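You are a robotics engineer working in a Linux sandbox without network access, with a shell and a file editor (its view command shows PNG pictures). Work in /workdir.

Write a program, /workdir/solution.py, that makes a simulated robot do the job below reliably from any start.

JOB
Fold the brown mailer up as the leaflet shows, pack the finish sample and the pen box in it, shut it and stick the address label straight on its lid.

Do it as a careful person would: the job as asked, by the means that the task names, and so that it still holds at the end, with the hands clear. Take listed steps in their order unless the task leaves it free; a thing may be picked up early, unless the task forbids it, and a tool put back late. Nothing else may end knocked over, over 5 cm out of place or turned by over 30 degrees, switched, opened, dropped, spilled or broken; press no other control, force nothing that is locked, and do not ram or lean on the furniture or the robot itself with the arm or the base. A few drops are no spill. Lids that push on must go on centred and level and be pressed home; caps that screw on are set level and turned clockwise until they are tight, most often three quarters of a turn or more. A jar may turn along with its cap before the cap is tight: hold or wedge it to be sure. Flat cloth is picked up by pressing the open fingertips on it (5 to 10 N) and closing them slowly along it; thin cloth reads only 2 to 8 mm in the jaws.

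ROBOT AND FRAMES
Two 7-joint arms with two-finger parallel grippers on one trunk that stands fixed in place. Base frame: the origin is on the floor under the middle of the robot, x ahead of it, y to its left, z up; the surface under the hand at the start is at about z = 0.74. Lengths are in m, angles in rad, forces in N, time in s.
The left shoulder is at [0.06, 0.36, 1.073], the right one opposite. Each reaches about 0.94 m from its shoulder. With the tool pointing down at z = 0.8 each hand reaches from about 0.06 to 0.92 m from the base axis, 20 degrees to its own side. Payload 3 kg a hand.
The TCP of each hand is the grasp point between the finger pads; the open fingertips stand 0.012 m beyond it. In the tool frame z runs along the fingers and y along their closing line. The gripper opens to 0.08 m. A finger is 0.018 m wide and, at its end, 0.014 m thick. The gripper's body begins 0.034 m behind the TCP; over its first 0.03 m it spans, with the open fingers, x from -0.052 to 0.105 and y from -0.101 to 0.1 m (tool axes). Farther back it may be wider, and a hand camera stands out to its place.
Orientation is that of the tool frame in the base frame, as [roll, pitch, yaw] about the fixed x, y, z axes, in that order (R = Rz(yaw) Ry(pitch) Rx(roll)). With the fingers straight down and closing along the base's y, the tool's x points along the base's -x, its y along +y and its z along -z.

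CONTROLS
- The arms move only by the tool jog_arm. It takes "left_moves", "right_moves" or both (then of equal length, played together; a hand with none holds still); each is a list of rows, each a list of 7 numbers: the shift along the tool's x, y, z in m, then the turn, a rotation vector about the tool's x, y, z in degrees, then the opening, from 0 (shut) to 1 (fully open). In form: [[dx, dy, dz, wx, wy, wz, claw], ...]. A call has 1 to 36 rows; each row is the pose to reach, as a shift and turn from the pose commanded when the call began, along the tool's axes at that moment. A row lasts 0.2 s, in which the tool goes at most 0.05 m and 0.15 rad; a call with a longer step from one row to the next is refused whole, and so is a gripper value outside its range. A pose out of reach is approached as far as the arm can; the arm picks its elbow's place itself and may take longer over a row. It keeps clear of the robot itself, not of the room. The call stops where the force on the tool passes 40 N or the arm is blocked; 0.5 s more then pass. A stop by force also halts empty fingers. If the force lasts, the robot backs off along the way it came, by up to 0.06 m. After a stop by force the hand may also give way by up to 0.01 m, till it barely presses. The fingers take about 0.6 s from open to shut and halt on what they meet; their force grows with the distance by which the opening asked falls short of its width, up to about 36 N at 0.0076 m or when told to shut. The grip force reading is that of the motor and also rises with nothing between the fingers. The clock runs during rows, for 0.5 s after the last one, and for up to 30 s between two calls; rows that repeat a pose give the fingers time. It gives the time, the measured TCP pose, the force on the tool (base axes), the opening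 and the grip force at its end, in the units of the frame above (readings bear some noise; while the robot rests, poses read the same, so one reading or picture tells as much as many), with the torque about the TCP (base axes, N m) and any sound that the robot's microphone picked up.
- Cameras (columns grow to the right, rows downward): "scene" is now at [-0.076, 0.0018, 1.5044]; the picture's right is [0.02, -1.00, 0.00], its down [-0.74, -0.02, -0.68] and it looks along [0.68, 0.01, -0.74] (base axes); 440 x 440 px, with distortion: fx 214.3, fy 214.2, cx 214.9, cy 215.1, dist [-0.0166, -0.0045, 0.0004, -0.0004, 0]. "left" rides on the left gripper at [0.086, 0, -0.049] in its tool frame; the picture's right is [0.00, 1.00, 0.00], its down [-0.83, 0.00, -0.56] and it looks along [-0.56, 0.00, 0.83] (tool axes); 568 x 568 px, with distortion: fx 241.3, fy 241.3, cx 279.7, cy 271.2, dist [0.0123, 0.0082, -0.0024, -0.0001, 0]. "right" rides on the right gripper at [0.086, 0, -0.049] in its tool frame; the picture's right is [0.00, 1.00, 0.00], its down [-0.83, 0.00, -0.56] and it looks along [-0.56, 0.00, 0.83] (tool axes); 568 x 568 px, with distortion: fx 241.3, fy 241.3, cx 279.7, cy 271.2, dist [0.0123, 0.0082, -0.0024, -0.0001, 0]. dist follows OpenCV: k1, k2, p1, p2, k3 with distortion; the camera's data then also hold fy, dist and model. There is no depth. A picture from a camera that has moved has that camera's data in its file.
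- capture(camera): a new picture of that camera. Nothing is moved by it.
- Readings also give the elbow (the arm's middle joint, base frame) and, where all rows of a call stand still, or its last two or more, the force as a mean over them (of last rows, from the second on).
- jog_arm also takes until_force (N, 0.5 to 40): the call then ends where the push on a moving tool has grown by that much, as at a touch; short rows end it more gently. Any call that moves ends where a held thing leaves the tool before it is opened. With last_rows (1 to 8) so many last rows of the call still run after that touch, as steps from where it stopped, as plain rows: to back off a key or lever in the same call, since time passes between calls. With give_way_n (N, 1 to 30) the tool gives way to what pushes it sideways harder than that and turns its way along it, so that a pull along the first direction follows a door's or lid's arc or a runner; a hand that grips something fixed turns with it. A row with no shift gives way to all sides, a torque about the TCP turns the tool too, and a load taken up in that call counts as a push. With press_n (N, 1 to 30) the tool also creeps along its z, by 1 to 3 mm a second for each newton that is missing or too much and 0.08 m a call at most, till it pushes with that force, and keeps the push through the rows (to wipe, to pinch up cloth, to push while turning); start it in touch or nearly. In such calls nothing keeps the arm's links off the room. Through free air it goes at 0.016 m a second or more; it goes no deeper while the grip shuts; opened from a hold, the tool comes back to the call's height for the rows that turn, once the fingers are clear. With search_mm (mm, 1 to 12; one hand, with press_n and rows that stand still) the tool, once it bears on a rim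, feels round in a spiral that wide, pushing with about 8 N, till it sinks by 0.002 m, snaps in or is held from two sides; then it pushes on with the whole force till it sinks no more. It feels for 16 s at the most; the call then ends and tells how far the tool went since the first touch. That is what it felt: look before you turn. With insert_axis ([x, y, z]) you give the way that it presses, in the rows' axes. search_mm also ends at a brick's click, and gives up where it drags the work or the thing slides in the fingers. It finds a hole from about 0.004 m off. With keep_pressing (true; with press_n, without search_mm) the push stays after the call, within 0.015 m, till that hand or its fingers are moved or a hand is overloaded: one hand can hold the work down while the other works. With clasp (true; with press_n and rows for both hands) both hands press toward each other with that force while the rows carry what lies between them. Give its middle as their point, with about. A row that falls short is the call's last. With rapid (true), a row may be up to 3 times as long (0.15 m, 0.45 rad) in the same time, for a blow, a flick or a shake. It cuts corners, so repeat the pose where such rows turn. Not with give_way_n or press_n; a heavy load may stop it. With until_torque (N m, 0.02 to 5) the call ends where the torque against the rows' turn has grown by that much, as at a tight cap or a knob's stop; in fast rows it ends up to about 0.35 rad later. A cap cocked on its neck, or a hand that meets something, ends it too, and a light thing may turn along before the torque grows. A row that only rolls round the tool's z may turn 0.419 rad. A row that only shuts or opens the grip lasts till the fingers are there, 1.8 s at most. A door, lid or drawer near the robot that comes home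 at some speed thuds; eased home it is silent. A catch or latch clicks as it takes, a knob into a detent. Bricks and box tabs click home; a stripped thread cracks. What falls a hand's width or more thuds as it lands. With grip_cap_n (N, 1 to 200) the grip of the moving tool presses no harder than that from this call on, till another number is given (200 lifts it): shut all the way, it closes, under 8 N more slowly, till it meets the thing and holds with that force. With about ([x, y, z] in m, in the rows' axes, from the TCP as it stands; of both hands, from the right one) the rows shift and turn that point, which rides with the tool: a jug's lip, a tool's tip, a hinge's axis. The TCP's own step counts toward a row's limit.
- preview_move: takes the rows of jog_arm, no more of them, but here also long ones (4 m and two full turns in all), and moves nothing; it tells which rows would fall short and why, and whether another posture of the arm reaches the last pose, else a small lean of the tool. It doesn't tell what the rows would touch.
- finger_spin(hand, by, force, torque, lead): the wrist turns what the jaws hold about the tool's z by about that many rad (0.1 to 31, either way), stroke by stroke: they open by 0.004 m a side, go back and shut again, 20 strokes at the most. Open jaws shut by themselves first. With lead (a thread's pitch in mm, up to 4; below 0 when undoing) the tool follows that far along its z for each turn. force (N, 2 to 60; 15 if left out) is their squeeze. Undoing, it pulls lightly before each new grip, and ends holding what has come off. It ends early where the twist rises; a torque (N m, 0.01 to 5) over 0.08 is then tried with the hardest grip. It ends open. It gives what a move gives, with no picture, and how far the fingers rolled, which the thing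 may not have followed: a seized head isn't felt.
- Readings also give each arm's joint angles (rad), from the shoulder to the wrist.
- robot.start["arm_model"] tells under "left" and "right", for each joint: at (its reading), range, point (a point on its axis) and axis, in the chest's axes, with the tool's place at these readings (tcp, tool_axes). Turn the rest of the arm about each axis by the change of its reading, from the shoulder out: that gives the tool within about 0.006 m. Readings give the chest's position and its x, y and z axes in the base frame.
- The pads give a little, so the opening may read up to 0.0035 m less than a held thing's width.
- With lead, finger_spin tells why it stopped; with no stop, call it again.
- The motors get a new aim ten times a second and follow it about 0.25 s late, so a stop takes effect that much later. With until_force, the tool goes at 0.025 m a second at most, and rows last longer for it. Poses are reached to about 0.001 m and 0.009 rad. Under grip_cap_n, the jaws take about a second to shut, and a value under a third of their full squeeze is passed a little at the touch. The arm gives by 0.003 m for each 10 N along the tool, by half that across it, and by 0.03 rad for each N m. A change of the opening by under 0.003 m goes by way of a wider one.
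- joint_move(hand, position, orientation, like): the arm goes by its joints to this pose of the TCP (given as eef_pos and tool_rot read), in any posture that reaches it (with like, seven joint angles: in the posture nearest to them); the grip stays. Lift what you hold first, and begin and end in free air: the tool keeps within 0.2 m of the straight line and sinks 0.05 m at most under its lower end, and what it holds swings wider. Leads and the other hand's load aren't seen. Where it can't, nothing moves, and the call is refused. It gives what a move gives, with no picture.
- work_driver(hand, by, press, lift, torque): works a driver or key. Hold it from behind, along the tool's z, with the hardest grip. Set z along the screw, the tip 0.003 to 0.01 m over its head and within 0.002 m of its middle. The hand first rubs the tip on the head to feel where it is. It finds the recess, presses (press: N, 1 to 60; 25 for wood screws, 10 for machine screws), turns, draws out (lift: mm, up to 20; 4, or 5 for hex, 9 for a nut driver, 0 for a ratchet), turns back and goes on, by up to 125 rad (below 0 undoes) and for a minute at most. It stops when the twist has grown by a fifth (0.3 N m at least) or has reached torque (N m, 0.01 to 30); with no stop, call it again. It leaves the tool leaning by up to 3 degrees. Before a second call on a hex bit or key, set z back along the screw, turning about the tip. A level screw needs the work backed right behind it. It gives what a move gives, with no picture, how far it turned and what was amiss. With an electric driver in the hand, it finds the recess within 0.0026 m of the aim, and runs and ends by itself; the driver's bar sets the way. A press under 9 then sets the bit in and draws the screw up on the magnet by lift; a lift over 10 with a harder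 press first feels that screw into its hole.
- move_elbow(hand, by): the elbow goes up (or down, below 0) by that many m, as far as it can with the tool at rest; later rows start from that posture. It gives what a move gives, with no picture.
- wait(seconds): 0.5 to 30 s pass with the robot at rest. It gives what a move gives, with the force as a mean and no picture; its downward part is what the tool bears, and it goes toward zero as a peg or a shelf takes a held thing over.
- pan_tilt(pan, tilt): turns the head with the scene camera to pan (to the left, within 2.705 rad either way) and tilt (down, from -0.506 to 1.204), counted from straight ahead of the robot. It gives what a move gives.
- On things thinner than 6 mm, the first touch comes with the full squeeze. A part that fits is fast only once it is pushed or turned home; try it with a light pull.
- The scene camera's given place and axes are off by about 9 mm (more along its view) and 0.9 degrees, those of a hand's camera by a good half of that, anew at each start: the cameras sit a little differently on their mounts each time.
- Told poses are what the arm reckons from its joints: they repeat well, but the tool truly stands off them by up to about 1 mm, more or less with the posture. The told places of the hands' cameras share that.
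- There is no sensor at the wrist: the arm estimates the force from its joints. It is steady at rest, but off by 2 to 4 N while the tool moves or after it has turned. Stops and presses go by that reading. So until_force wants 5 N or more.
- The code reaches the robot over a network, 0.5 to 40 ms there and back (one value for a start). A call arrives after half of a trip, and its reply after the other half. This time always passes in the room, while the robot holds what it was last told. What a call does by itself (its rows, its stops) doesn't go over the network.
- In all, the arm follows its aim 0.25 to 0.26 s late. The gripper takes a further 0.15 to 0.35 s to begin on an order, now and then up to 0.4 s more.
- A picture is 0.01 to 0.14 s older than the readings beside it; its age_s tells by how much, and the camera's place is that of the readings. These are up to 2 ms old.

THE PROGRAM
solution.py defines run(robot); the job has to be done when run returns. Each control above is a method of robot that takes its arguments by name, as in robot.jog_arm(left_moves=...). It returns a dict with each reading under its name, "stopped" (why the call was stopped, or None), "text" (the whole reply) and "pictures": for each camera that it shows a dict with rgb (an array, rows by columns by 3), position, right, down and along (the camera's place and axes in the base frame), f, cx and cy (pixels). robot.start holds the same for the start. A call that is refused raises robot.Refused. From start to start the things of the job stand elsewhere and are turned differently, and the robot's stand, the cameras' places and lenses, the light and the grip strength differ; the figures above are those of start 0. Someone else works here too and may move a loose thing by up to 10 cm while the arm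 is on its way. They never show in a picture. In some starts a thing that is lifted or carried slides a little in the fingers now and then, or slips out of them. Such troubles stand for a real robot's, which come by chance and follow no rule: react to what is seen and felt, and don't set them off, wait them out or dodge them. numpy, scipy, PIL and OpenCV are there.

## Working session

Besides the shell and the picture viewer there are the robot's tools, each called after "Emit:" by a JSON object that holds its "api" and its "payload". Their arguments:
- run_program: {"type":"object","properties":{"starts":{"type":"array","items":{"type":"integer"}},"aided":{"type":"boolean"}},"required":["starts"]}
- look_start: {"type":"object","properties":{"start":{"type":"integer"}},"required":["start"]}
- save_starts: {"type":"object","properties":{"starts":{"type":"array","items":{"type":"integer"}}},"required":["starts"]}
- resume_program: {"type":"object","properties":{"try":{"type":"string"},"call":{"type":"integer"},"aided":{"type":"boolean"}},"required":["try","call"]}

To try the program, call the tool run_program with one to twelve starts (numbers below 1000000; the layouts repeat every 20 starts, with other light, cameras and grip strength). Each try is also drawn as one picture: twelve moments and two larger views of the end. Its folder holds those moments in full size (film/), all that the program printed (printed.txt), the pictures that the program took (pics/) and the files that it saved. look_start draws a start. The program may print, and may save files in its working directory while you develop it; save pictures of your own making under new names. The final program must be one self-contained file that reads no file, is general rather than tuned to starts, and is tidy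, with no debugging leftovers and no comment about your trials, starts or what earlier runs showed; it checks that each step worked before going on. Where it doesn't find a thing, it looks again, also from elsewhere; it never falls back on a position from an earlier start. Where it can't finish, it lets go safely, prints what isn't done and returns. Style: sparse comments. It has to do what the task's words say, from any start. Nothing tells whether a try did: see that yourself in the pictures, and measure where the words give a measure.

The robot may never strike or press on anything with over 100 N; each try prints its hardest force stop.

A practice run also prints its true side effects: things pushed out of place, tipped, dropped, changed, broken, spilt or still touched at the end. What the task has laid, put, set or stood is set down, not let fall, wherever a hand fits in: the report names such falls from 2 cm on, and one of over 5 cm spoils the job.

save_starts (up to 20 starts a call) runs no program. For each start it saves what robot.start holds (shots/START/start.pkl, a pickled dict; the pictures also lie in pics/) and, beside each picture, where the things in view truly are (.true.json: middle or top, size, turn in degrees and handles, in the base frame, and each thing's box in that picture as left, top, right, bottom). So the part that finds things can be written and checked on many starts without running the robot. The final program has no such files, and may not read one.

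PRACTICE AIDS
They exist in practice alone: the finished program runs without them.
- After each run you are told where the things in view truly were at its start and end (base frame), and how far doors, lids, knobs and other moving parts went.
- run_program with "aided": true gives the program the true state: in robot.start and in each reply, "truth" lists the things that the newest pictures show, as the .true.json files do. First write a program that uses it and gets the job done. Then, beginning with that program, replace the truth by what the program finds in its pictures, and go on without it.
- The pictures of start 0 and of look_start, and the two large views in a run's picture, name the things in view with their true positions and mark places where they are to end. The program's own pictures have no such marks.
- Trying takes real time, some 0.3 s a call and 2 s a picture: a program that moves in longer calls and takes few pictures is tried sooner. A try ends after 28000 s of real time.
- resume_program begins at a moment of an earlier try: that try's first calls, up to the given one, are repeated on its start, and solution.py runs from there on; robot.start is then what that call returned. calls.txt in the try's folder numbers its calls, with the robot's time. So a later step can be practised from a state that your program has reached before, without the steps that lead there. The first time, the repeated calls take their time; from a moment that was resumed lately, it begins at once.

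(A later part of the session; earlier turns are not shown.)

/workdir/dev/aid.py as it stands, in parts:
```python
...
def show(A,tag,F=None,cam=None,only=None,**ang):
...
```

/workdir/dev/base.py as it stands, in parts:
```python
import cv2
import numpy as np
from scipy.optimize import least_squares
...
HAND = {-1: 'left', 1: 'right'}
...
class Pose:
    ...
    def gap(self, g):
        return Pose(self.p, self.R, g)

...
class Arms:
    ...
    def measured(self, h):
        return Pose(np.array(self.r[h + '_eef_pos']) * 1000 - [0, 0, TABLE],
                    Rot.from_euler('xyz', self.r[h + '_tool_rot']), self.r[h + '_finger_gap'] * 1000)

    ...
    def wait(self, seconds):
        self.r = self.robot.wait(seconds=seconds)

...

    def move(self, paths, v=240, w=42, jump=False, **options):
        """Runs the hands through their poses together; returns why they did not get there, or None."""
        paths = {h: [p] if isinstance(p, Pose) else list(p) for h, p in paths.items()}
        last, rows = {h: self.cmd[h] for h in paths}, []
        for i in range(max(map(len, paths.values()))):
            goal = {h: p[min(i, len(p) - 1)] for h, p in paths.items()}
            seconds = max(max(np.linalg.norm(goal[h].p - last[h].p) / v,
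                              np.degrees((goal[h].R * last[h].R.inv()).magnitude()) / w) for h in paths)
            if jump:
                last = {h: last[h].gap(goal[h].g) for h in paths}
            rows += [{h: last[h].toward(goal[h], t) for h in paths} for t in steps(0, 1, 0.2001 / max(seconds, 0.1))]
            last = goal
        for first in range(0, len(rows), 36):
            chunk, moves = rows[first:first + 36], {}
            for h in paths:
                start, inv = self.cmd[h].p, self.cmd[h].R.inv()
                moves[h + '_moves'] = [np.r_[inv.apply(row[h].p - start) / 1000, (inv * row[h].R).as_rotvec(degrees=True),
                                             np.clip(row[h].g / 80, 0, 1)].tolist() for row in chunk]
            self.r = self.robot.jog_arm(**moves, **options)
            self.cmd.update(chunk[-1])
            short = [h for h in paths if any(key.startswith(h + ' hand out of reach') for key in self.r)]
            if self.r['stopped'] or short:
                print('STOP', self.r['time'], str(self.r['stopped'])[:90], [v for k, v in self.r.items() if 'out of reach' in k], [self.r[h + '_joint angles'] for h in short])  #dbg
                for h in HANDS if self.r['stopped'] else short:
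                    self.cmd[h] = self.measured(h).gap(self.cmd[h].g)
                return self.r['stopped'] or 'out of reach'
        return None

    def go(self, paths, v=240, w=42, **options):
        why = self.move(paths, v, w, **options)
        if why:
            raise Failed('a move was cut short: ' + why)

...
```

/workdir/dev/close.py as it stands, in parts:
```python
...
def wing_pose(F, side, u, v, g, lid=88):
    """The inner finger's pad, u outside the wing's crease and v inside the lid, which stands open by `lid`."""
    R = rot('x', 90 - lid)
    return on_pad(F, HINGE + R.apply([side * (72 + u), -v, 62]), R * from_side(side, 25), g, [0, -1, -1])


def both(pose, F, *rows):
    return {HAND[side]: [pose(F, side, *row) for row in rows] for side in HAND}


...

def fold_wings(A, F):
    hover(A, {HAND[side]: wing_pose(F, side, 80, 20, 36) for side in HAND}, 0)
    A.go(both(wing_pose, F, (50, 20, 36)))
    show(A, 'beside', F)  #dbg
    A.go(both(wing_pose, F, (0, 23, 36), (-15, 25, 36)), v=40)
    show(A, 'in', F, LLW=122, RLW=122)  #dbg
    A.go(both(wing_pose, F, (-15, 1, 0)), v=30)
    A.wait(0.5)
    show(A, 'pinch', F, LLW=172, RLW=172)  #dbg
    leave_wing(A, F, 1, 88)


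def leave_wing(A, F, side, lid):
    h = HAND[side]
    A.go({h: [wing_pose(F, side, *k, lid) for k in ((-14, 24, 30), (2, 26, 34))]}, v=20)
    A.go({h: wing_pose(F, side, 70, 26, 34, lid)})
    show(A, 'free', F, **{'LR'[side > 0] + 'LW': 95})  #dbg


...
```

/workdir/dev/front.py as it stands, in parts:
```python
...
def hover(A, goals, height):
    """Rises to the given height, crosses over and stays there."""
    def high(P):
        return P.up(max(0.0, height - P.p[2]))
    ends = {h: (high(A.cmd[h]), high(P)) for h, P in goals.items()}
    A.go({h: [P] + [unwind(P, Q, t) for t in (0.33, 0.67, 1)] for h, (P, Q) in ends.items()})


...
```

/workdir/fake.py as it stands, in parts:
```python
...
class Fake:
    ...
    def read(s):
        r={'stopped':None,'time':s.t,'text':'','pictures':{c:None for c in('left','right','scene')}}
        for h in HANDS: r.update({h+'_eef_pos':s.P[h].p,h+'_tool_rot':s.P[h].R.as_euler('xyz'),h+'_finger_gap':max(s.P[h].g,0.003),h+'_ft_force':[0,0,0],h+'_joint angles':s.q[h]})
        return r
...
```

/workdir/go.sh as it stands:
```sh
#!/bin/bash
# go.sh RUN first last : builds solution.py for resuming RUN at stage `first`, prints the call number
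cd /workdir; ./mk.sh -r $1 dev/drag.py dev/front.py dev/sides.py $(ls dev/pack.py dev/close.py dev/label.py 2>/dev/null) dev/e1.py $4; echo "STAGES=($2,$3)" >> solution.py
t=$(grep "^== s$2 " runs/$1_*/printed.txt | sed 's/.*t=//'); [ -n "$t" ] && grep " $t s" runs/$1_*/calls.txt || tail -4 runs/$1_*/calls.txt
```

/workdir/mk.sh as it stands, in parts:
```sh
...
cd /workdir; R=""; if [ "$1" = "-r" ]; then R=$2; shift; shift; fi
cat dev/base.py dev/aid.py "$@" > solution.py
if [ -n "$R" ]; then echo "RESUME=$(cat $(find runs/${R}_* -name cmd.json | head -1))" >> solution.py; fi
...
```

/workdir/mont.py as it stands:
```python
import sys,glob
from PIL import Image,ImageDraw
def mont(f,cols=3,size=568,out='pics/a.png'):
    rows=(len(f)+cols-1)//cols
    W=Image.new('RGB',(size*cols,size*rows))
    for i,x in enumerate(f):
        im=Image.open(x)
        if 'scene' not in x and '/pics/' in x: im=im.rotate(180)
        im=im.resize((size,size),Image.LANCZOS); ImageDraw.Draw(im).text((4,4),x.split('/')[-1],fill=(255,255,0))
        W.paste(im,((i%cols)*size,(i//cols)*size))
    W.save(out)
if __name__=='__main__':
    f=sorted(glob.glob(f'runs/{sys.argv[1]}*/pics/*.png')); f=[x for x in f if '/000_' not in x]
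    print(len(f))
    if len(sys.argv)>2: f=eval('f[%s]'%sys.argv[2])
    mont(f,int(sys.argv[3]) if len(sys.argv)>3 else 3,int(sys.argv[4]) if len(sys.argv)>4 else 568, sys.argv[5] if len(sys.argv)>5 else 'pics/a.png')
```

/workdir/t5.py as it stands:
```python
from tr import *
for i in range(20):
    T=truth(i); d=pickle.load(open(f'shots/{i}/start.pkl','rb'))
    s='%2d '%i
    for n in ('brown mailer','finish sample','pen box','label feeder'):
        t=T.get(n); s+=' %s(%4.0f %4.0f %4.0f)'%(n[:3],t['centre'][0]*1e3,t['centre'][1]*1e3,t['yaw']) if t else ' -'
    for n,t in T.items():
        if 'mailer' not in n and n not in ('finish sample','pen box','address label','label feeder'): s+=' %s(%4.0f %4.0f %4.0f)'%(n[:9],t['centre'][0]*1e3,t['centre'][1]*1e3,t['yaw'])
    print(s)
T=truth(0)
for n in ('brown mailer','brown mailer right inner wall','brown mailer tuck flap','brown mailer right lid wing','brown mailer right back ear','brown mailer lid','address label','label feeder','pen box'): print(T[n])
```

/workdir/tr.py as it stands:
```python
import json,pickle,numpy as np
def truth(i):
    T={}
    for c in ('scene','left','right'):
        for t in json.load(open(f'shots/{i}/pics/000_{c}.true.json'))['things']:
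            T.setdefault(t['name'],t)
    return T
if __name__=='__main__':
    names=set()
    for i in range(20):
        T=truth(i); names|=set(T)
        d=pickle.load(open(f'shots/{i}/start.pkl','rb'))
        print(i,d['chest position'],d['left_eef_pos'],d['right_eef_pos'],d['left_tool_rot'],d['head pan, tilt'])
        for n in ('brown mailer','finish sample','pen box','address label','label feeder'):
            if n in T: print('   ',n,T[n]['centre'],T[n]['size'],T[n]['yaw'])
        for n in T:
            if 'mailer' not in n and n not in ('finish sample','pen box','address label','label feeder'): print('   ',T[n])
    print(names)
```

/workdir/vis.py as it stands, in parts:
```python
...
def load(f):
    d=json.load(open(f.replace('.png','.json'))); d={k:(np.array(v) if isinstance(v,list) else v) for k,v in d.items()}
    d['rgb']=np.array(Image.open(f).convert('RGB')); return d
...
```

```bash
cd /workdir && cat runs/063_start16/printed.txt | tail -40; ls runs/063_start16 runs/063_start16/film runs/063_start16/pics
```

```text
== s7 t=295.3
located -2.0 4.0
carried t=299 M(1 0 2) 0/0 BW=88 FW=87 LBE=89 LFE=89 LIW=95 LOW=90 LWT=84 L=6 RFE=89 RIW=89 l(1 3 0|2.6) r(0 1 -1|36.3)
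above t=331 M(0 0 1) 0/0 ROW=90 RWT=90 l(2 0 0|53.1) r(-1 0 -2|36.3)
packed t=336 M(0 0 1) 0/0  l(2 0 -1|67.3) r(-1 0 0|36.3)
== s8 t=336.1
wings t=352 M(-1 -2 1) 0/0 L=2 RBE=89 l(3 3 1|2.6) r(-1 0 1|2.6)
spun t=356 M(-1 -2 2) 0/0 LLW=100 TF=-4 l(0 -1 -2|2.6) r(-1 -1 1|2.6)
back t=359 M(-1 -2 2) 0/0 LLW=41 l(0 1 -3|2.6) r(0 -2 2|2.6)
spun t=364 M(0 -1 2) 1/0 RLW=99 l(3 3 -2|2.6) r(-3 -1 -2|2.6)
back t=366 M(-1 -1 2) 0/0 RLW=40 l(-1 1 -1|2.6) r(-2 1 2|2.6)
creased t=369 M(-1 -1 1) 0/0 LLW=40 RLW=40 l(2 1 -1|29.7) r(-1 -1 2|29.7)
== s9 t=369.4
beside t=375 M(0 0 1) 0/0  l(0 -1 4|35.6) r(-1 -1 -6|35.6)
in t=377 M(1 13 4) 1/3 LLW=97 L=4 RLW=98 l(-35 -2 2|35.6)e(-18 3 1/2) r(33 -1 -2|35.6)e(18 5 -0/2)
pinch t=379 M(1 9 1) 1/0 LLW=117 RLW=116 l(-35 -2 4|0.0)e(-18 3 1/1) r(34 0 -3|0.0)e(18 6 -0/1)
free t=383 M(27 10 2) 4/0 LLW=73 L=6 RLW=64 l(-2 -2 2|0.0) r(-2 -1 -5|34.7)
== s10 t=382.7
located 27.0 9.0
FAILED lost
runs/063_start16:
calls.txt
cmd.json
film
film.png
pics
printed.txt
solution.py

runs/063_start16/film:
00_135s.png
01_151s.png
02_172s.png
03_192s.png
04_214s.png
05_238s.png
06_266s.png
07_299s.png
08_303s.png
09_341s.png
10_378s.png
11_383s.png

runs/063_start16/pics:
212_scene.json
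212_scene.png
214_scene.json
214_scene.png
231_left.json
231_left.png
237_left.json
237_left.png
264_scene.json
264_scene.png
265_left.json
265_left.png
266_right.json
266_right.png
```

View /workdir/runs/063_start16/film/10_378s.png

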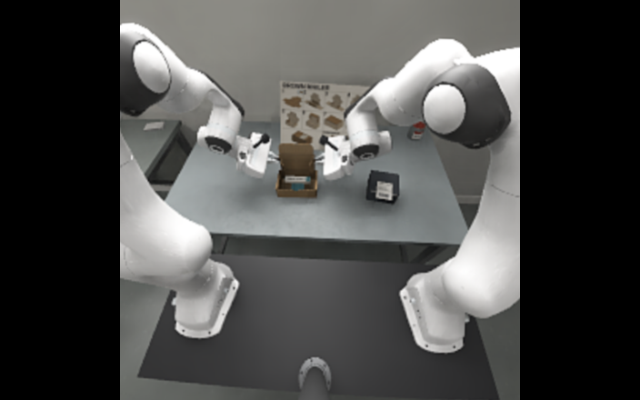

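View /workdir/runs/063_start16/film.png

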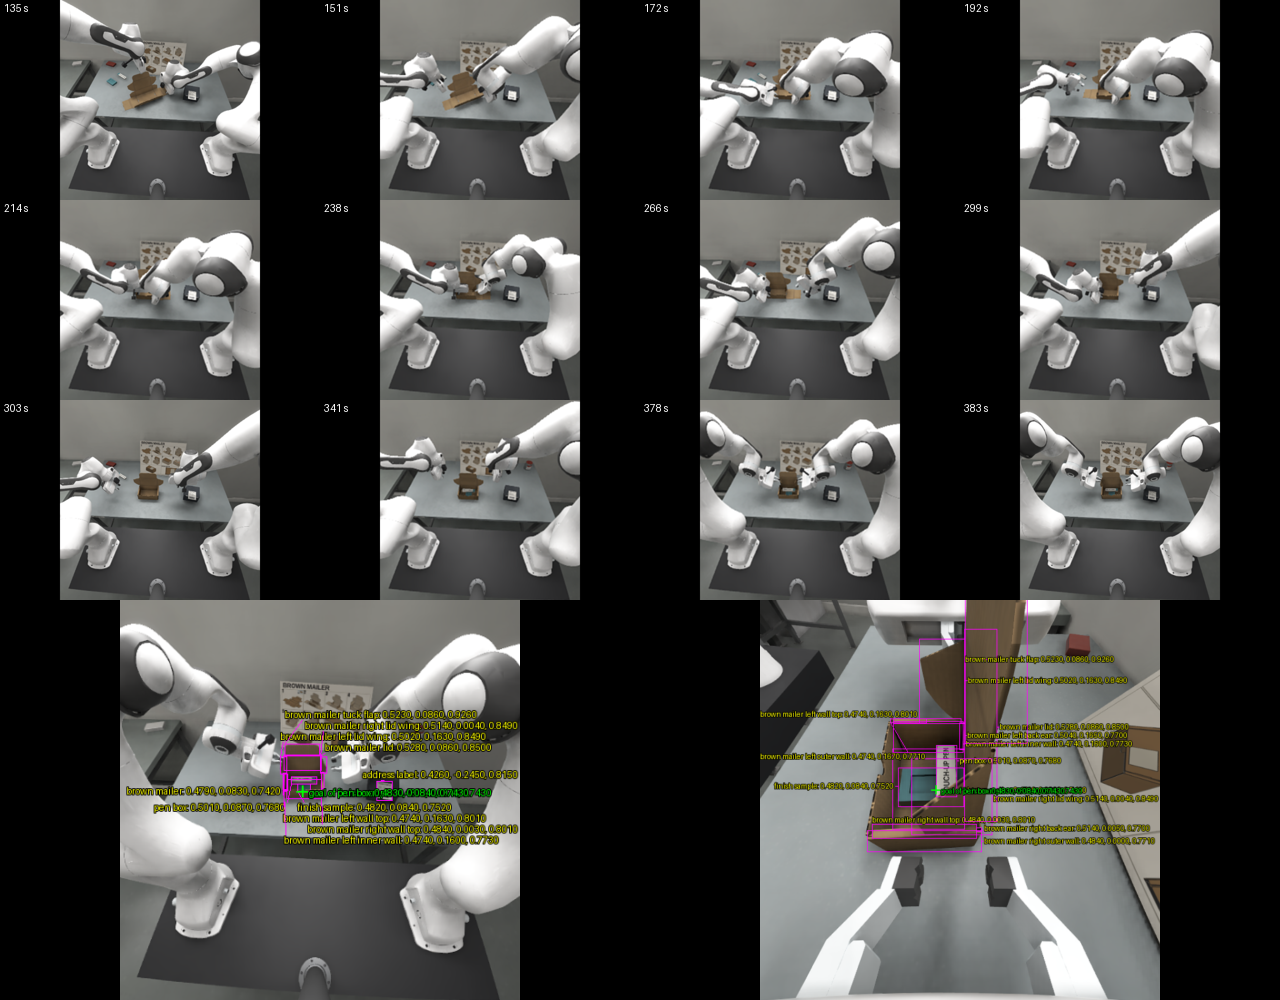

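```bash
cd /workdir && python - <<'E'
s=open('dev/close.py').read()
a=s.index('def fold_wings'); b=s.index('def leave_wing')
s=s[:a]+'''def fold_wings(A, F):
    hover(A, {HAND[side]: wing_pose(F, side, 80, 12, 56) for side in HAND}, 0)
    A.go(both(wing_pose, F, (45, 12, 56)))
    show(A, 'beside', F)  #dbg
    A.go(both(wing_pose, F, (32, 12, 56), (18, 22, 56), (0, 26, 56)), v=40)
    show(A, 'square', F, 'right', LLW=90, RLW=90)  #dbg
    A.go(both(wing_pose, F, (-15, 22, 56)), v=40)
    show(A, 'in', F, LLW=122, RLW=122)  #dbg
    A.go(both(wing_pose, F, (-15, 21, 26)), v=20)
    show(A, 'near', F, LLW=122, RLW=122)  #dbg
    A.go(both(wing_pose, F, (-17, 1, 0)), v=15, jump=True)
    A.wait(0.5)
    show(A, 'pinch', F, 'right', LLW=172, RLW=172)  #dbg
    leave_wing(A, F, 1, 88)


'''+s[b:]
open('dev/close.py','w').write(s)
E
./go.sh 063 9 11
```

```text
214 369.4 s jog_arm
```

```bash
cd /workdir && sed -n '165,230p' runs/063_start16/calls.txt | tr '\n' ';'
```

```text
165 289.5 s jog_arm;166 292.4 s jog_arm;167 293.1 s jog_arm;168 294.2 s jog_arm;169 295.3 s jog_arm;170 297.1 s jog_arm;171 299.0 s jog_arm;172 300.1 s jog_arm;173 301.8 s jog_arm;174 301.8 s capture;175 303.0 s jog_arm;176 303.0 s capture;177 307.5 s jog_arm;178 308.3 s jog_arm;179 309.4 s jog_arm;180 311.2 s jog_arm;181 314.5 s jog_arm;182 315.4 s jog_arm;183 316.5 s jog_arm;184 317.6 s jog_arm;185 318.7 s jog_arm;186 321.9 s jog_arm;187 322.7 s jog_arm;188 323.8 s jog_arm;189 325.6 s jog_arm;190 327.1 s jog_arm;191 330.8 s jog_arm;192 330.8 s capture;193 332.1 s jog_arm;194 332.8 s jog_arm;195 333.9 s jog_arm;196 335.0 s jog_arm;197 336.1 s jog_arm;198 336.1 s capture;199 338.0 s jog_arm;200 341.1 s jog_arm;201 342.4 s jog_arm;202 343.8 s joint_move;203 346.2 s joint_move;204 347.9 s joint_move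;205 349.3 s joint_move;206 350.4 s jog_arm;207 351.7 s jog_arm;208 356.2 s jog_arm;209 359.1 s jog_arm;210 363.6 s jog_arm;211 366.5 s jog_arm;212 367.6 s jog_arm;213 368.5 s jog_arm;214 369.4 s jog_arm;215 374.1 s jog_arm;216 374.8 s jog_arm;217 377.1 s jog_arm;218 378.3 s jog_arm;219 379.3 s wait;220 381.8 s jog_arm;221 382.7 s jog_arm;222 382.7 s capture;223 382.7 s capture;224 382.7 s capture;
```

Emit:
{"api": "resume_program", "payload": {"try": "063_start16", "call": 214, "aided": true}}

```text
start 16: the program ran to its end; ended at 398 s after 21 calls; force stops 0; side effects: parcel lid is still touched; parcel flap is still touched; parcel left dust is still touched; picture: runs/064_start16/film.png
truly, at the start (base frame, m): brown mailer middle [0.455, 0.114, 0.741], turned -66.0 degrees; finish sample middle [0.369, 0.372, 0.748], turned 56.0 degrees; brown mailer inside top [0.458, 0.116, 0.743], turned -66.0 degrees; pen box middle [0.522, 0.359, 0.748], turned -124.0 degrees; address label middle [0.426, -0.245, 0.815], turned -100.0 degrees; leaflet middle [0.815, 0.008, 0.873], turned -94.0 degrees; brown mailer left lid wing middle [0.563, 0.265, 0.741], turned to 0.0 degrees (shut 90.0, open 0.0); brown mailer left back ear middle [0.485, 0.24, 0.741], turned to 0.0 degrees (shut 90.0, open 0.0); brown mailer right inner wall middle [0.528, -0.048, 0.741], turned to -0.0 degrees (shut 90.0, open 0.0); brown mailer left inner wall middle [0.382, 0.276, 0.741], turned to -0.0 degrees (shut 90.0, open 0.0); brown mailer right back ear middle [0.569, 0.053, 0.741], turned to 0.0 degrees (shut 90.0, open 0.0); brown mailer right wall top middle [0.514, -0.019, 0.741], turned to -0.0 degrees (shut 90.0, open 0.0); brown mailer right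 lid wing middle [0.64, 0.094, 0.741], turned to 0.0 degrees (shut 90.0, open 0.0); brown mailer left wall top middle [0.395, 0.247, 0.741], turned to -0.0 degrees (shut 90.0, open 0.0); brown mailer right outer wall middle [0.501, 0.011, 0.741], turned to -0.0 degrees (shut 90.0, open 0.0); brown mailer left outer wall middle [0.408, 0.217, 0.741], turned to -0.0 degrees (shut 90.0, open 0.0)
truly, at the end (base frame, m): brown mailer middle [0.478, 0.103, 0.741], turned -88.0 degrees; finish sample middle [0.482, 0.104, 0.751], turned 1.0 degrees; brown mailer inside top [0.482, 0.103, 0.743], turned -88.0 degrees; pen box middle [0.502, 0.105, 0.768], turned 90.0 degrees; address label middle [0.426, -0.245, 0.815], turned -100.0 degrees; brown mailer tuck flap middle [0.461, 0.103, 0.868], turned to 106.6 degrees (shut 90.0, open 0.0); brown mailer left lid wing middle [0.495, 0.156, 0.84], turned to 156.6 degrees (shut 90.0, open 0.0); brown mailer lid middle [0.503, 0.104, 0.844], turned to 28.4 degrees (shut 90.0, open 0.0); brown mailer left wall top middle [0.476, 0.183, 0.801], turned to 84.0 degrees (shut 90.0, open 0.0); brown mailer right lid wing middle [0.487, 0.033, 0.833], turned to 94.6 degrees (shut 90.0, open 0.0); brown mailer left inner wall middle [0.476, 0.18, 0.773], turned to 95.3 degrees (shut 90.0, open 0.0); brown mailer left outer wall middle [0.476, 0.187, 0.771], turned to 89.6 degrees (shut 90.0, open 0.0); brown mailer left front ear middle [0.446, 0.183, 0.771], turned to 89.4 degrees (shut 90.0, open 0.0); brown mailer right wall top middle [0.48, 0.023, 0.801], turned to 90.0 degrees (shut 90.0, open 0.0); brown mailer back wall middle [0.529, 0.105, 0.771], turned to 91.3 degrees (shut 90.0, open 0.0); brown mailer front wall middle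 [0.425, 0.102, 0.771], turned to 87.1 degrees (shut 90.0, open 0.0)
truly, parts that move: brown mailer left lid wing turns from 90 (shut) to 0 (open) degrees: 0 at the start, 0 to 172 on the way, 156.6 at the end; brown mailer left back ear turns from 90 (shut) to 0 (open) degrees: 0 at the start, 0 to 89.5 on the way, 89.5 at the end; brown mailer right inner wall turns from 90 (shut) to 0 (open) degrees: -0 at the start, -0 to 89.3 on the way, 89.3 at the end; brown mailer left inner wall turns from 90 (shut) to 0 (open) degrees: -0 at the start, -0 to 95.3 on the way, 95.3 at the end; brown mailer right back ear turns from 90 (shut) to 0 (open) degrees: 0 at the start, 0 to 89.5 on the way, 89.4 at the end; brown mailer right wall top turns from 90 (shut) to 0 (open) degrees: -0 at the start, -0 to 90.1 on the way, 90 at the end; brown mailer right lid wing turns from 90 (shut) to 0 (open) degrees: 0 at the start, -0.3 to 172 on the way, 94.6 at the end; brown mailer left wall top turns from 90 (shut) to 0 (open) degrees: -0 at the start, -0 to 84.2 on the way, 84 at the end
== s9 t=369.4
beside t=375 M(0 0 1) 0/0 BW=88 FW=87 LFE=89 LOW=90 LWT=84 L=3 RFE=89 RIW=89 RLW=40 ROW=90 RWT=90 TF=-4 l(0 0 3|56.1) r(-2 -1 -6|55.4)
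square t=377 M(1 -2 2) 0/0 LIW=95 LLW=100 RBE=89 RLW=100 l(-3 -1 2|56.1) r(2 0 -5|55.4)
in t=378 M(1 6 2) 0/0 LLW=123 RLW=125 l(-2 -2 3|56.1) r(2 -1 -5|55.4)
near t=379 M(1 5 2) 0/0 LLW=126 RLW=130 l(0 0 2|26.7) r(-1 -1 -6|26.1)
pinch t=381 M(0 -3 4) 0/2 LBE=89 LLW=172 L=6 RLW=172 l(-4 -4 5|4.0)e(-2 0 0/1) r(3 -1 -5|4.0)e(3 0 0/1)
free t=385 M(5 3 2) 3/0 L=4 RLW=95 l(-1 -3 6|4.0) r(-2 -1 -5|34.0)
== s10 t=384.7
located 5.0 2.0
tilted t=386 M(2 5 2) 4/0 BW=90 L=29 l(1 -1 8|4.0) r(-1 -1 -5|34.0)
f50 t=395 M(2 5 1) 3/0 TF=49 l(-1 -5 4|4.0) r(0 2 5|45.5)
roof t=398 M(2 4 1) 2/0 TF=116 l(-2 -6 3|4.0) r(1 3 9|37.0)e(0 2 3/1)
STOP 398.3 stopped in row 1 (right hand): the held thing left the tool; the commanded pose is now the [] []
FAILED a move was cut short: stopped in row 1 (right hand): the held thing le
```

```bash
cd /workdir && python - <<'E'
s=open('dev/base.py').read()
s=s.replace('''    def move(self, paths, v=240, w=42, jump=False, **options):''','''    def move(self, paths, v=240, w=42, jump=False, retries=2, **options):''')
s=s.replace('''                    self.cmd[h] = self.measured(h).gap(self.cmd[h].g)
                return self.r['stopped'] or 'out of reach'
''','''                    self.cmd[h] = self.measured(h).gap(self.cmd[h].g)
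                shifted = re.search(r'row (\\d+).*left the tool', self.r['stopped'] or '')
                if shifted and retries:
                    rest = rows[first + min(int(shifted[1]), len(chunk)) - 1:]
                    self.cmd.update({h: self.cmd[h].gap(rest[0][h].g) for h in paths})
                    return self.move({h: [row[h] for row in rest] for h in paths}, v + 5, w + 0.5, jump, retries - 1, **options)
                return self.r['stopped'] or 'out of reach'
''')
s=s.replace("import cv2\n","import re\n\nimport cv2\n",1)
open('dev/base.py','w').write(s)
E
cat runs/064_start16/calls.txt | tail -24 | tr '\n' ';'; python mont.py 064 0:9 3 480; ./go.sh 064 10 11
```

```text
212 367.6 s jog_arm;213 368.5 s jog_arm;214 369.4 s jog_arm;215 374.1 s jog_arm;216 375.0 s jog_arm;217 377.1 s jog_arm;218 377.1 s capture;219 378.0 s jog_arm;220 379.3 s jog_arm;221 380.4 s jog_arm;222 381.4 s wait;223 381.4 s capture;224 383.8 s jog_arm;225 384.7 s jog_arm;226 386.0 s jog_arm;227 391.9 s jog_arm;228 393.2 s jog_arm;229 395.3 s jog_arm;230 397.6 s jog_arm;231 397.6 s capture;232 398.3 s jog_arm;233 398.3 s capture;234 398.3 s capture;235 398.3 s capture;6
225 384.7 s jog_arm
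```

View /workdir/pics/a.png

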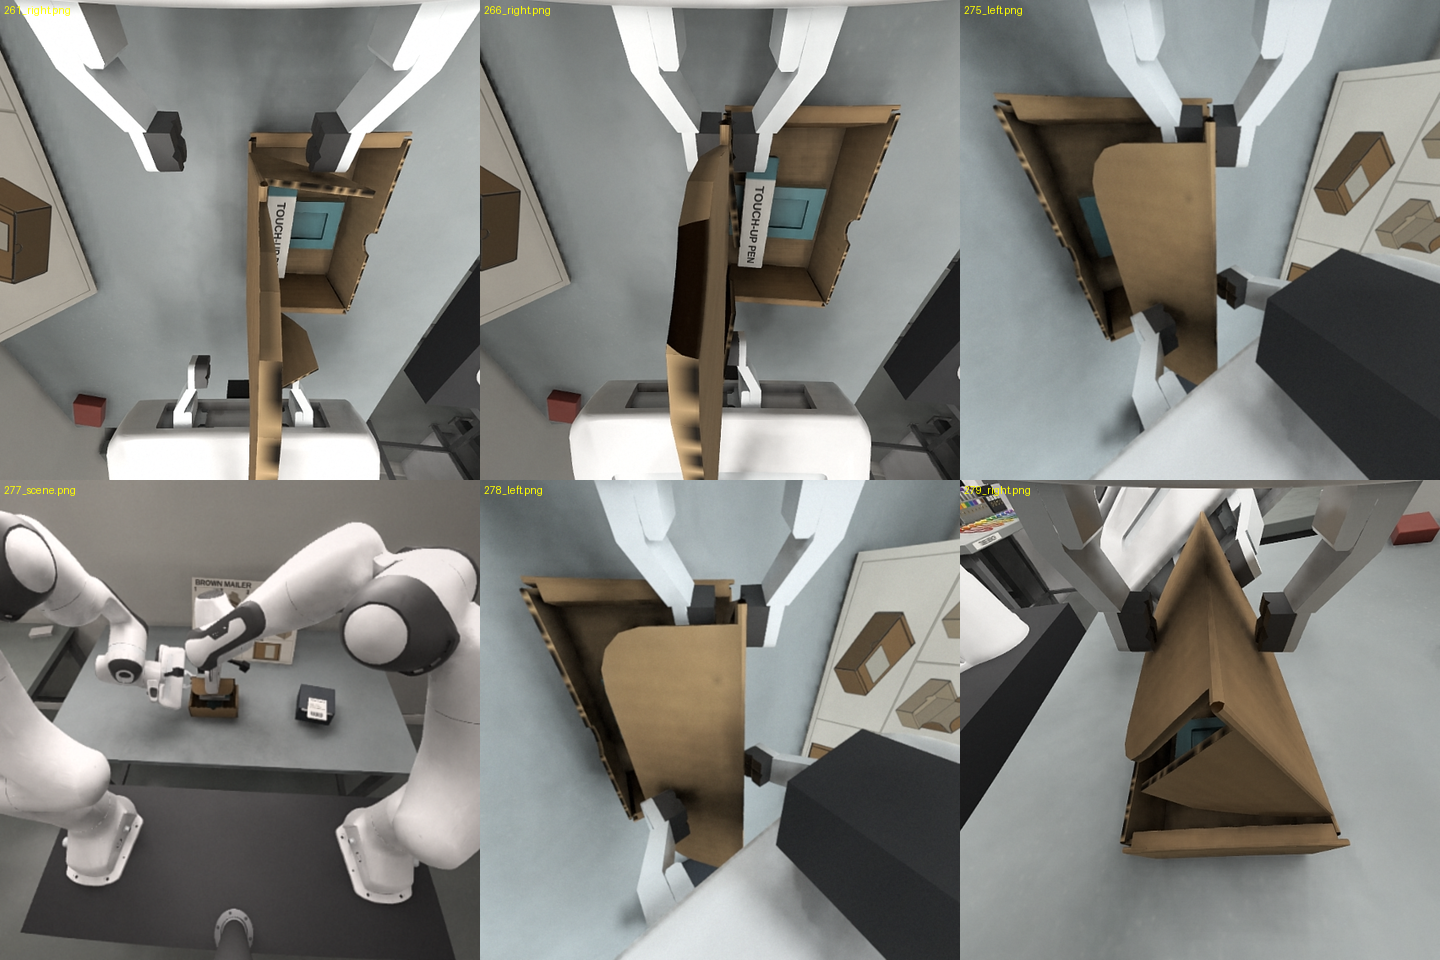

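Emit:
{"api": "resume_program", "payload": {"try": "064_start16", "call": 225, "aided": true}}

```text
start 16: the program ran to its end; ended at 416 s after 18 calls; force stops 0; side effects: none; picture: runs/065_start16/film.png
truly, at the start (base frame, m): brown mailer middle [0.455, 0.114, 0.741], turned -66.0 degrees; finish sample middle [0.369, 0.372, 0.748], turned 56.0 degrees; brown mailer inside top [0.458, 0.116, 0.743], turned -66.0 degrees; pen box middle [0.522, 0.359, 0.748], turned -124.0 degrees; address label middle [0.426, -0.245, 0.815], turned -100.0 degrees; leaflet middle [0.815, 0.008, 0.873], turned -94.0 degrees; brown mailer left lid wing middle [0.563, 0.265, 0.741], turned to 0.0 degrees (shut 90.0, open 0.0); brown mailer left back ear middle [0.485, 0.24, 0.741], turned to 0.0 degrees (shut 90.0, open 0.0); brown mailer right inner wall middle [0.528, -0.048, 0.741], turned to -0.0 degrees (shut 90.0, open 0.0); brown mailer left inner wall middle [0.382, 0.276, 0.741], turned to -0.0 degrees (shut 90.0, open 0.0); brown mailer right back ear middle [0.569, 0.053, 0.741], turned to 0.0 degrees (shut 90.0, open 0.0); brown mailer right wall top middle [0.514, -0.019, 0.741], turned to -0.0 degrees (shut 90.0, open 0.0); brown mailer right lid wing middle [0.64, 0.094, 0.741], turned to 0.0 degrees (shut 90.0, open 0.0); brown mailer left wall top middle [0.395, 0.247, 0.741], turned to -0.0 degrees (shut 90.0, open 0.0); brown mailer right outer wall middle [0.501, 0.011, 0.741], turned to -0.0 degrees (shut 90.0, open 0.0); brown mailer left outer wall middle [0.408, 0.217, 0.741], turned to -0.0 degrees (shut 90.0, open 0.0)
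truly, at the end (base frame, m): brown mailer middle [0.477, 0.101, 0.741], turned -90.0 degrees; address label middle [0.426, -0.245, 0.815], turned -100.0 degrees; brown mailer lid middle [0.478, 0.101, 0.798], turned to 91.9 degrees (shut 90.0, open 0.0); brown mailer left wall top middle [0.477, 0.182, 0.801], turned to 83.7 degrees (shut 90.0, open 0.0); brown mailer right wall top middle [0.477, 0.021, 0.801], turned to 89.8 degrees (shut 90.0, open 0.0); brown mailer tuck flap middle [0.428, 0.101, 0.77], turned to 87.5 degrees (shut 90.0, open 0.0); brown mailer front wall middle [0.422, 0.101, 0.77], turned to 83.5 degrees (shut 90.0, open 0.0); brown mailer left outer wall middle [0.477, 0.185, 0.771], turned to 89.6 degrees (shut 90.0, open 0.0); brown mailer left inner wall middle [0.477, 0.178, 0.773], turned to 95.6 degrees (shut 90.0, open 0.0); brown mailer right lid wing middle [0.479, 0.031, 0.777], turned to 94.5 degrees (shut 90.0, open 0.0); brown mailer left lid wing middle [0.479, 0.168, 0.777], turned to 103.2 degrees (shut 90.0, open 0.0); brown mailer left front ear middle [0.445, 0.181, 0.772], turned to 89.4 degrees (shut 90.0, open 0.0); brown mailer right front ear middle [0.445, 0.021, 0.772], turned to 89.4 degrees (shut 90.0, open 0.0); brown mailer right inner wall middle [0.477, 0.025, 0.772], turned to 89.5 degrees (shut 90.0, open 0.0); brown mailer right outer wall middle [0.477, 0.018, 0.771], turned to 89.5 degrees (shut 90.0, open 0.0); brown mailer back wall middle [0.528, 0.101, 0.771], turned to 90.8 degrees (shut 90.0, open 0.0)
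truly, parts that move: brown mailer left lid wing turns from 90 (shut) to 0 (open) degrees: 0 at the start, 0 to 172 on the way, 103.2 at the end; brown mailer left back ear turns from 90 (shut) to 0 (open) degrees: 0 at the start, 0 to 89.5 on the way, 89.5 at the end; brown mailer right inner wall turns from 90 (shut) to 0 (open) degrees: -0 at the start, -0 to 89.5 on the way, 89.5 at the end; brown mailer left inner wall turns from 90 (shut) to 0 (open) degrees: -0 at the start, -0 to 95.6 on the way, 95.6 at the end; brown mailer right back ear turns from 90 (shut) to 0 (open) degrees: 0 at the start, 0 to 89.5 on the way, 89.4 at the end; brown mailer right wall top turns from 90 (shut) to 0 (open) degrees: -0 at the start, -0 to 90.1 on the way, 89.8 at the end; brown mailer right lid wing turns from 90 (shut) to 0 (open) degrees: 0 at the start, 0 to 172 on the way, 94.5 at the end; brown mailer left wall top turns from 90 (shut) to 0 (open) degrees: -0 at the start, -0 to 84.1 on the way, 83.7 at the end
== s10 t=384.7
located 5.0 2.0
tilted t=386 M(3 4 2) 3/0 BW=90 LBE=89 LFE=89 LIW=95 LLW=172 LOW=90 LWT=84 L=29 RLW=95 RWT=90 TF=-4 l(1 -2 9|4.0) r(-2 -1 -5|34.0)
f50 t=395 M(2 5 1) 3/0 TF=48 l(0 -5 4|4.0) r(0 2 5|45.5)
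STOP 397.8 stopped in row 6 (right hand): the held thing left the tool; the commanded pose is now the [] []
roof t=398 M(1 7 1) 3/0 FW=87 TF=106 l(-1 -3 2|4.0) r(-2 1 8|45.2)e(0 1 2/0)
free t=402 M(2 7 1) 3/0 LLW=103 l(1 2 2|34.0) r(1 -2 7|45.5)
== s11 t=401.9
located 7.0 9.0
48 t=404 M(1 2 1) 1/0 L=40 RFE=89 RIW=89 TF=113 l(0 0 2|34.0) r(0 -1 5|46.2)
36 t=405 M(1 2 1) 1/0 L=50 ROW=90 TF=114 l(0 0 2|34.0) r(0 -1 7|48.5)
25 t=407 M(1 3 1) 0/0 L=62 TF=112 l(0 -2 2|34.0) r(0 0 7|49.2)
let t=410 M(2 -1 1) 0/0 FW=84 L=64 TF=99 l(-1 -1 2|34.0) r(1 1 6|73.3)
l8 t=412 M(2 -3 1) 0/0 L=78 TF=97 l(-1 -1 2|34.0) r(-1 0 4|70.3)
STOP 414.3 stopped in row 10 (right hand): the force on the tool changed by as much as was asked; the [] []
home z60.1 t=414 M(1 -1 1) 0/0 L=92 TF=88 l(0 -1 2|34.0) r(1 -1 6|70.3)
shut t=416 M(2 -2 1) 0/0  l(-1 -1 1|34.0) r(0 0 1|70.3)e(2 0 -1/1)
```

View /workdir/runs/065_start16/film.png

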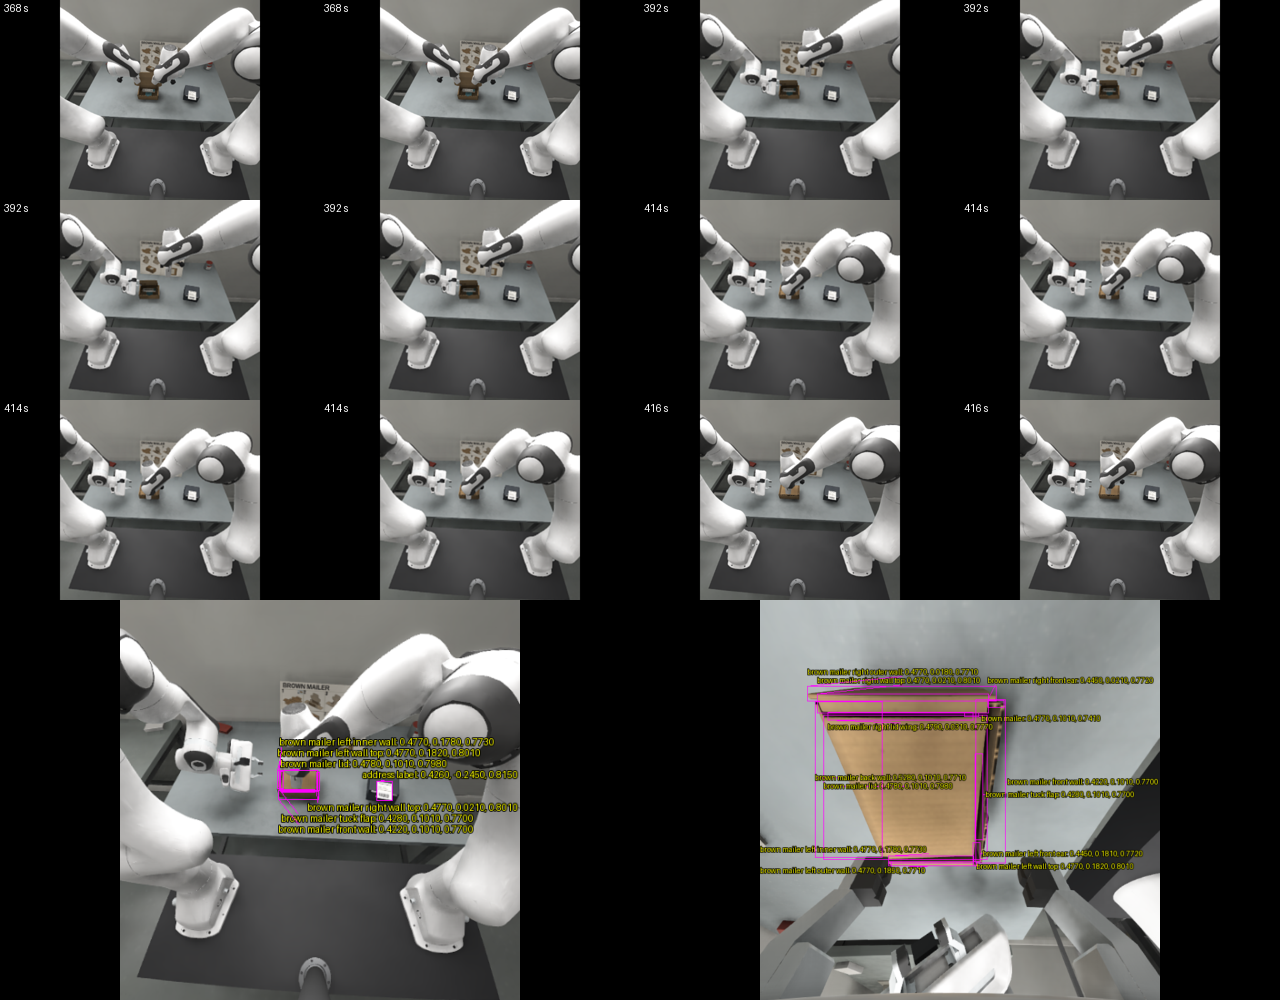

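```bash
cd /workdir && python - <<'E'
import json,glob
for f in sorted(glob.glob('shots/16/pics/*.true.json')):
    d=json.load(open(f))
    d=d if isinstance(d,list) else d.get('things',d)
    for t in d:
        if 'mailer' not in t['name']: print(f[-22:],t)
E
python t5.py
```

```text
ics/000_left.true.json {'name': 'finish sample', 'centre': [0.369, 0.372, 0.748], 'size': [0.09, 0.054, 0.017], 'yaw': 56.0, 'tilt': 0, 'foot_top_z': [0.74, 0.757], 'box': [91, -38, 238, 79]}
ics/000_left.true.json {'name': 'pen box', 'centre': [0.522, 0.359, 0.748], 'size': [0.11, 0.026, 0.017], 'yaw': -124.0, 'tilt': 0, 'foot_top_z': [0.74, 0.757], 'box': [139, 155, 242, 231]}
ics/000_left.true.json {'name': 'address label', 'centre': [0.426, -0.245, 0.815], 'size': [0.06, 0.08, 0.0], 'yaw': -100.0, 'tilt': 0, 'foot_top_z': [0.815, 0.816]}
ics/000_left.true.json {'name': 'leaflet', 'centre': [0.815, 0.008, 0.873], 'size': [0.42, 0.193, 0.265], 'yaw': -94.0, 'tilt': 0, 'foot_top_z': [0.74, 1.005], 'box': [-39, 315, 157, 588]}
cs/000_right.true.json {'name': 'finish sample', 'centre': [0.369, 0.372, 0.748], 'size': [0.09, 0.054, 0.017], 'yaw': 56.0, 'tilt': 0, 'foot_top_z': [0.74, 0.757]}
cs/000_right.true.json {'name': 'pen box', 'centre': [0.522, 0.359, 0.748], 'size': [0.11, 0.026, 0.017], 'yaw': -124.0, 'tilt': 0, 'foot_top_z': [0.74, 0.757]}
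cs/000_right.true.json {'name': 'address label', 'centre': [0.426, -0.245, 0.815], 'size': [0.06, 0.08, 0.0], 'yaw': -100.0, 'tilt': 0, 'foot_top_z': [0.815, 0.816]}
cs/000_right.true.json {'name': 'leaflet', 'centre': [0.815, 0.008, 0.873], 'size': [0.42, 0.193, 0.265], 'yaw': -94.0, 'tilt': 0, 'foot_top_z': [0.74, 1.005], 'box': [125, 222, 519, 475]}
cs/000_scene.true.json {'name': 'finish sample', 'centre': [0.369, 0.372, 0.748], 'size': [0.09, 0.054, 0.017], 'yaw': 56.0, 'tilt': 0, 'foot_top_z': [0.74, 0.757], 'box': [110, 214, 137, 238]}
cs/000_scene.true.json {'name': 'pen box', 'centre': [0.522, 0.359, 0.748], 'size': [0.11, 0.026, 0.017], 'yaw': -124.0, 'tilt': 0, 'foot_top_z': [0.74, 0.757], 'box': [125, 185, 149, 204]}
cs/000_scene.true.json {'name': 'address label', 'centre': [0.426, -0.245, 0.815], 'size': [0.06, 0.08, 0.0], 'yaw': -100.0, 'tilt': 0, 'foot_top_z': [0.815, 0.816], 'box': [282, 199, 299, 220]}
cs/000_scene.true.json {'name': 'leaflet', 'centre': [0.815, 0.008, 0.873], 'size': [0.42, 0.193, 0.265], 'yaw': -94.0, 'tilt': 0, 'foot_top_z': [0.74, 1.005], 'box': [176, 89, 279, 170]}
 0  bro( 529   32 -169) fin( 499  256 -172) pen( 533  404  164) lab( 715 -322 -107)
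 1  bro( 505  -67  -94) fin( 551  230  -93) pen( 737  150   17) lab( 635 -341  -58)
 2  bro( 436 -181 -116) fin( 485  192  -87) pen( 600  127 -115) lab( 465 -505  -90)
 3  bro( 578   47   73) fin( 655  292  -96) pen( 418  286 -141) lab( 479 -305  -84)
 4  bro( 389   91  -73) fin( 409  392 -152) pen( 626  314   13) -
 5  bro( 467    5 -131) fin( 711  247 -138) pen( 493  294  133) - leaflet( 800  -98  -91)
 6  bro( 382 -158  -93) fin( 531  253  -62) pen( 521   59 -102) lab( 604 -446  -55) leaflet( 778  -68  -88)
 7  bro( 432 -128 -109) fin( 466  269  -96) pen( 683  149  141) lab( 647 -373 -118)
 8  bro( 437  114  -88) fin( 316  323 -167) pen( 512  422    5) -
 9  bro( 397   90 -114) fin( 615  373  -55) pen( 607  212  121) -
10  bro( 440  -15 -151) fin( 387  272   35) pen( 570  247   92) lab( 509 -445  -63) leaflet( 808 -100  -90)
11  bro( 557   35  114) fin( 468  354  -18) pen( 670  307   99) lab( 422 -276  -82) leaflet( 858  -82  -87)
12  bro( 501  -41 -118) fin( 344  233 -120) pen( 528  238  122) lab( 583 -338  -56)
13  bro( 499  -42   70) fin( 448  384  -58) pen( 436  179  136) lab( 576 -336 -120) leaflet( 825  -91  -91)
14  bro( 419   40  -69) fin( 464  452  156) pen( 580  296  154) lab( 515 -249  -70)
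15  bro( 503    1   60) fin( 521  348   60) pen( 739   63  -72) lab( 541 -354  -97)
16  bro( 455  114  -66) fin( 369  372   56) pen( 522  359 -124) - leaflet( 815    8  -94)
17  bro( 432  -67 -110) fin( 648  194 -149) pen( 446  314 -149) lab( 499 -375  -75)
18  bro( 514   48 -153) fin( 417  247   64) pen( 627  404  110) lab( 509 -307  -78)
19  bro( 569 -123   18) fin( 577  190  -26) pen( 731  111 -107) lab( 639 -391  -67) leaflet( 881   -7  -91)
{'name': 'brown mailer', 'centre': [0.529, 0.032, 0.741], 'size': [0.166, 0.103, 0.003], 'yaw': -169.0, 'tilt': 0, 'foot_top_z': [0.74, 0.743], 'box': [193, 216, 221, 248]}Traceback (most recent call last):
  File "/workdir/t5.py", line 11, in <module>
    for n in ('brown mailer','brown mailer right inner wall','brown mailer tuck flap','brown mailer right lid wing','brown mailer right back ear','brown mailer lid','address label','label feeder','pen box'): print(T[n])
                                                                                                                                                                                                                      ~^^^
KeyError: 'brown mailer right inner wall'
```

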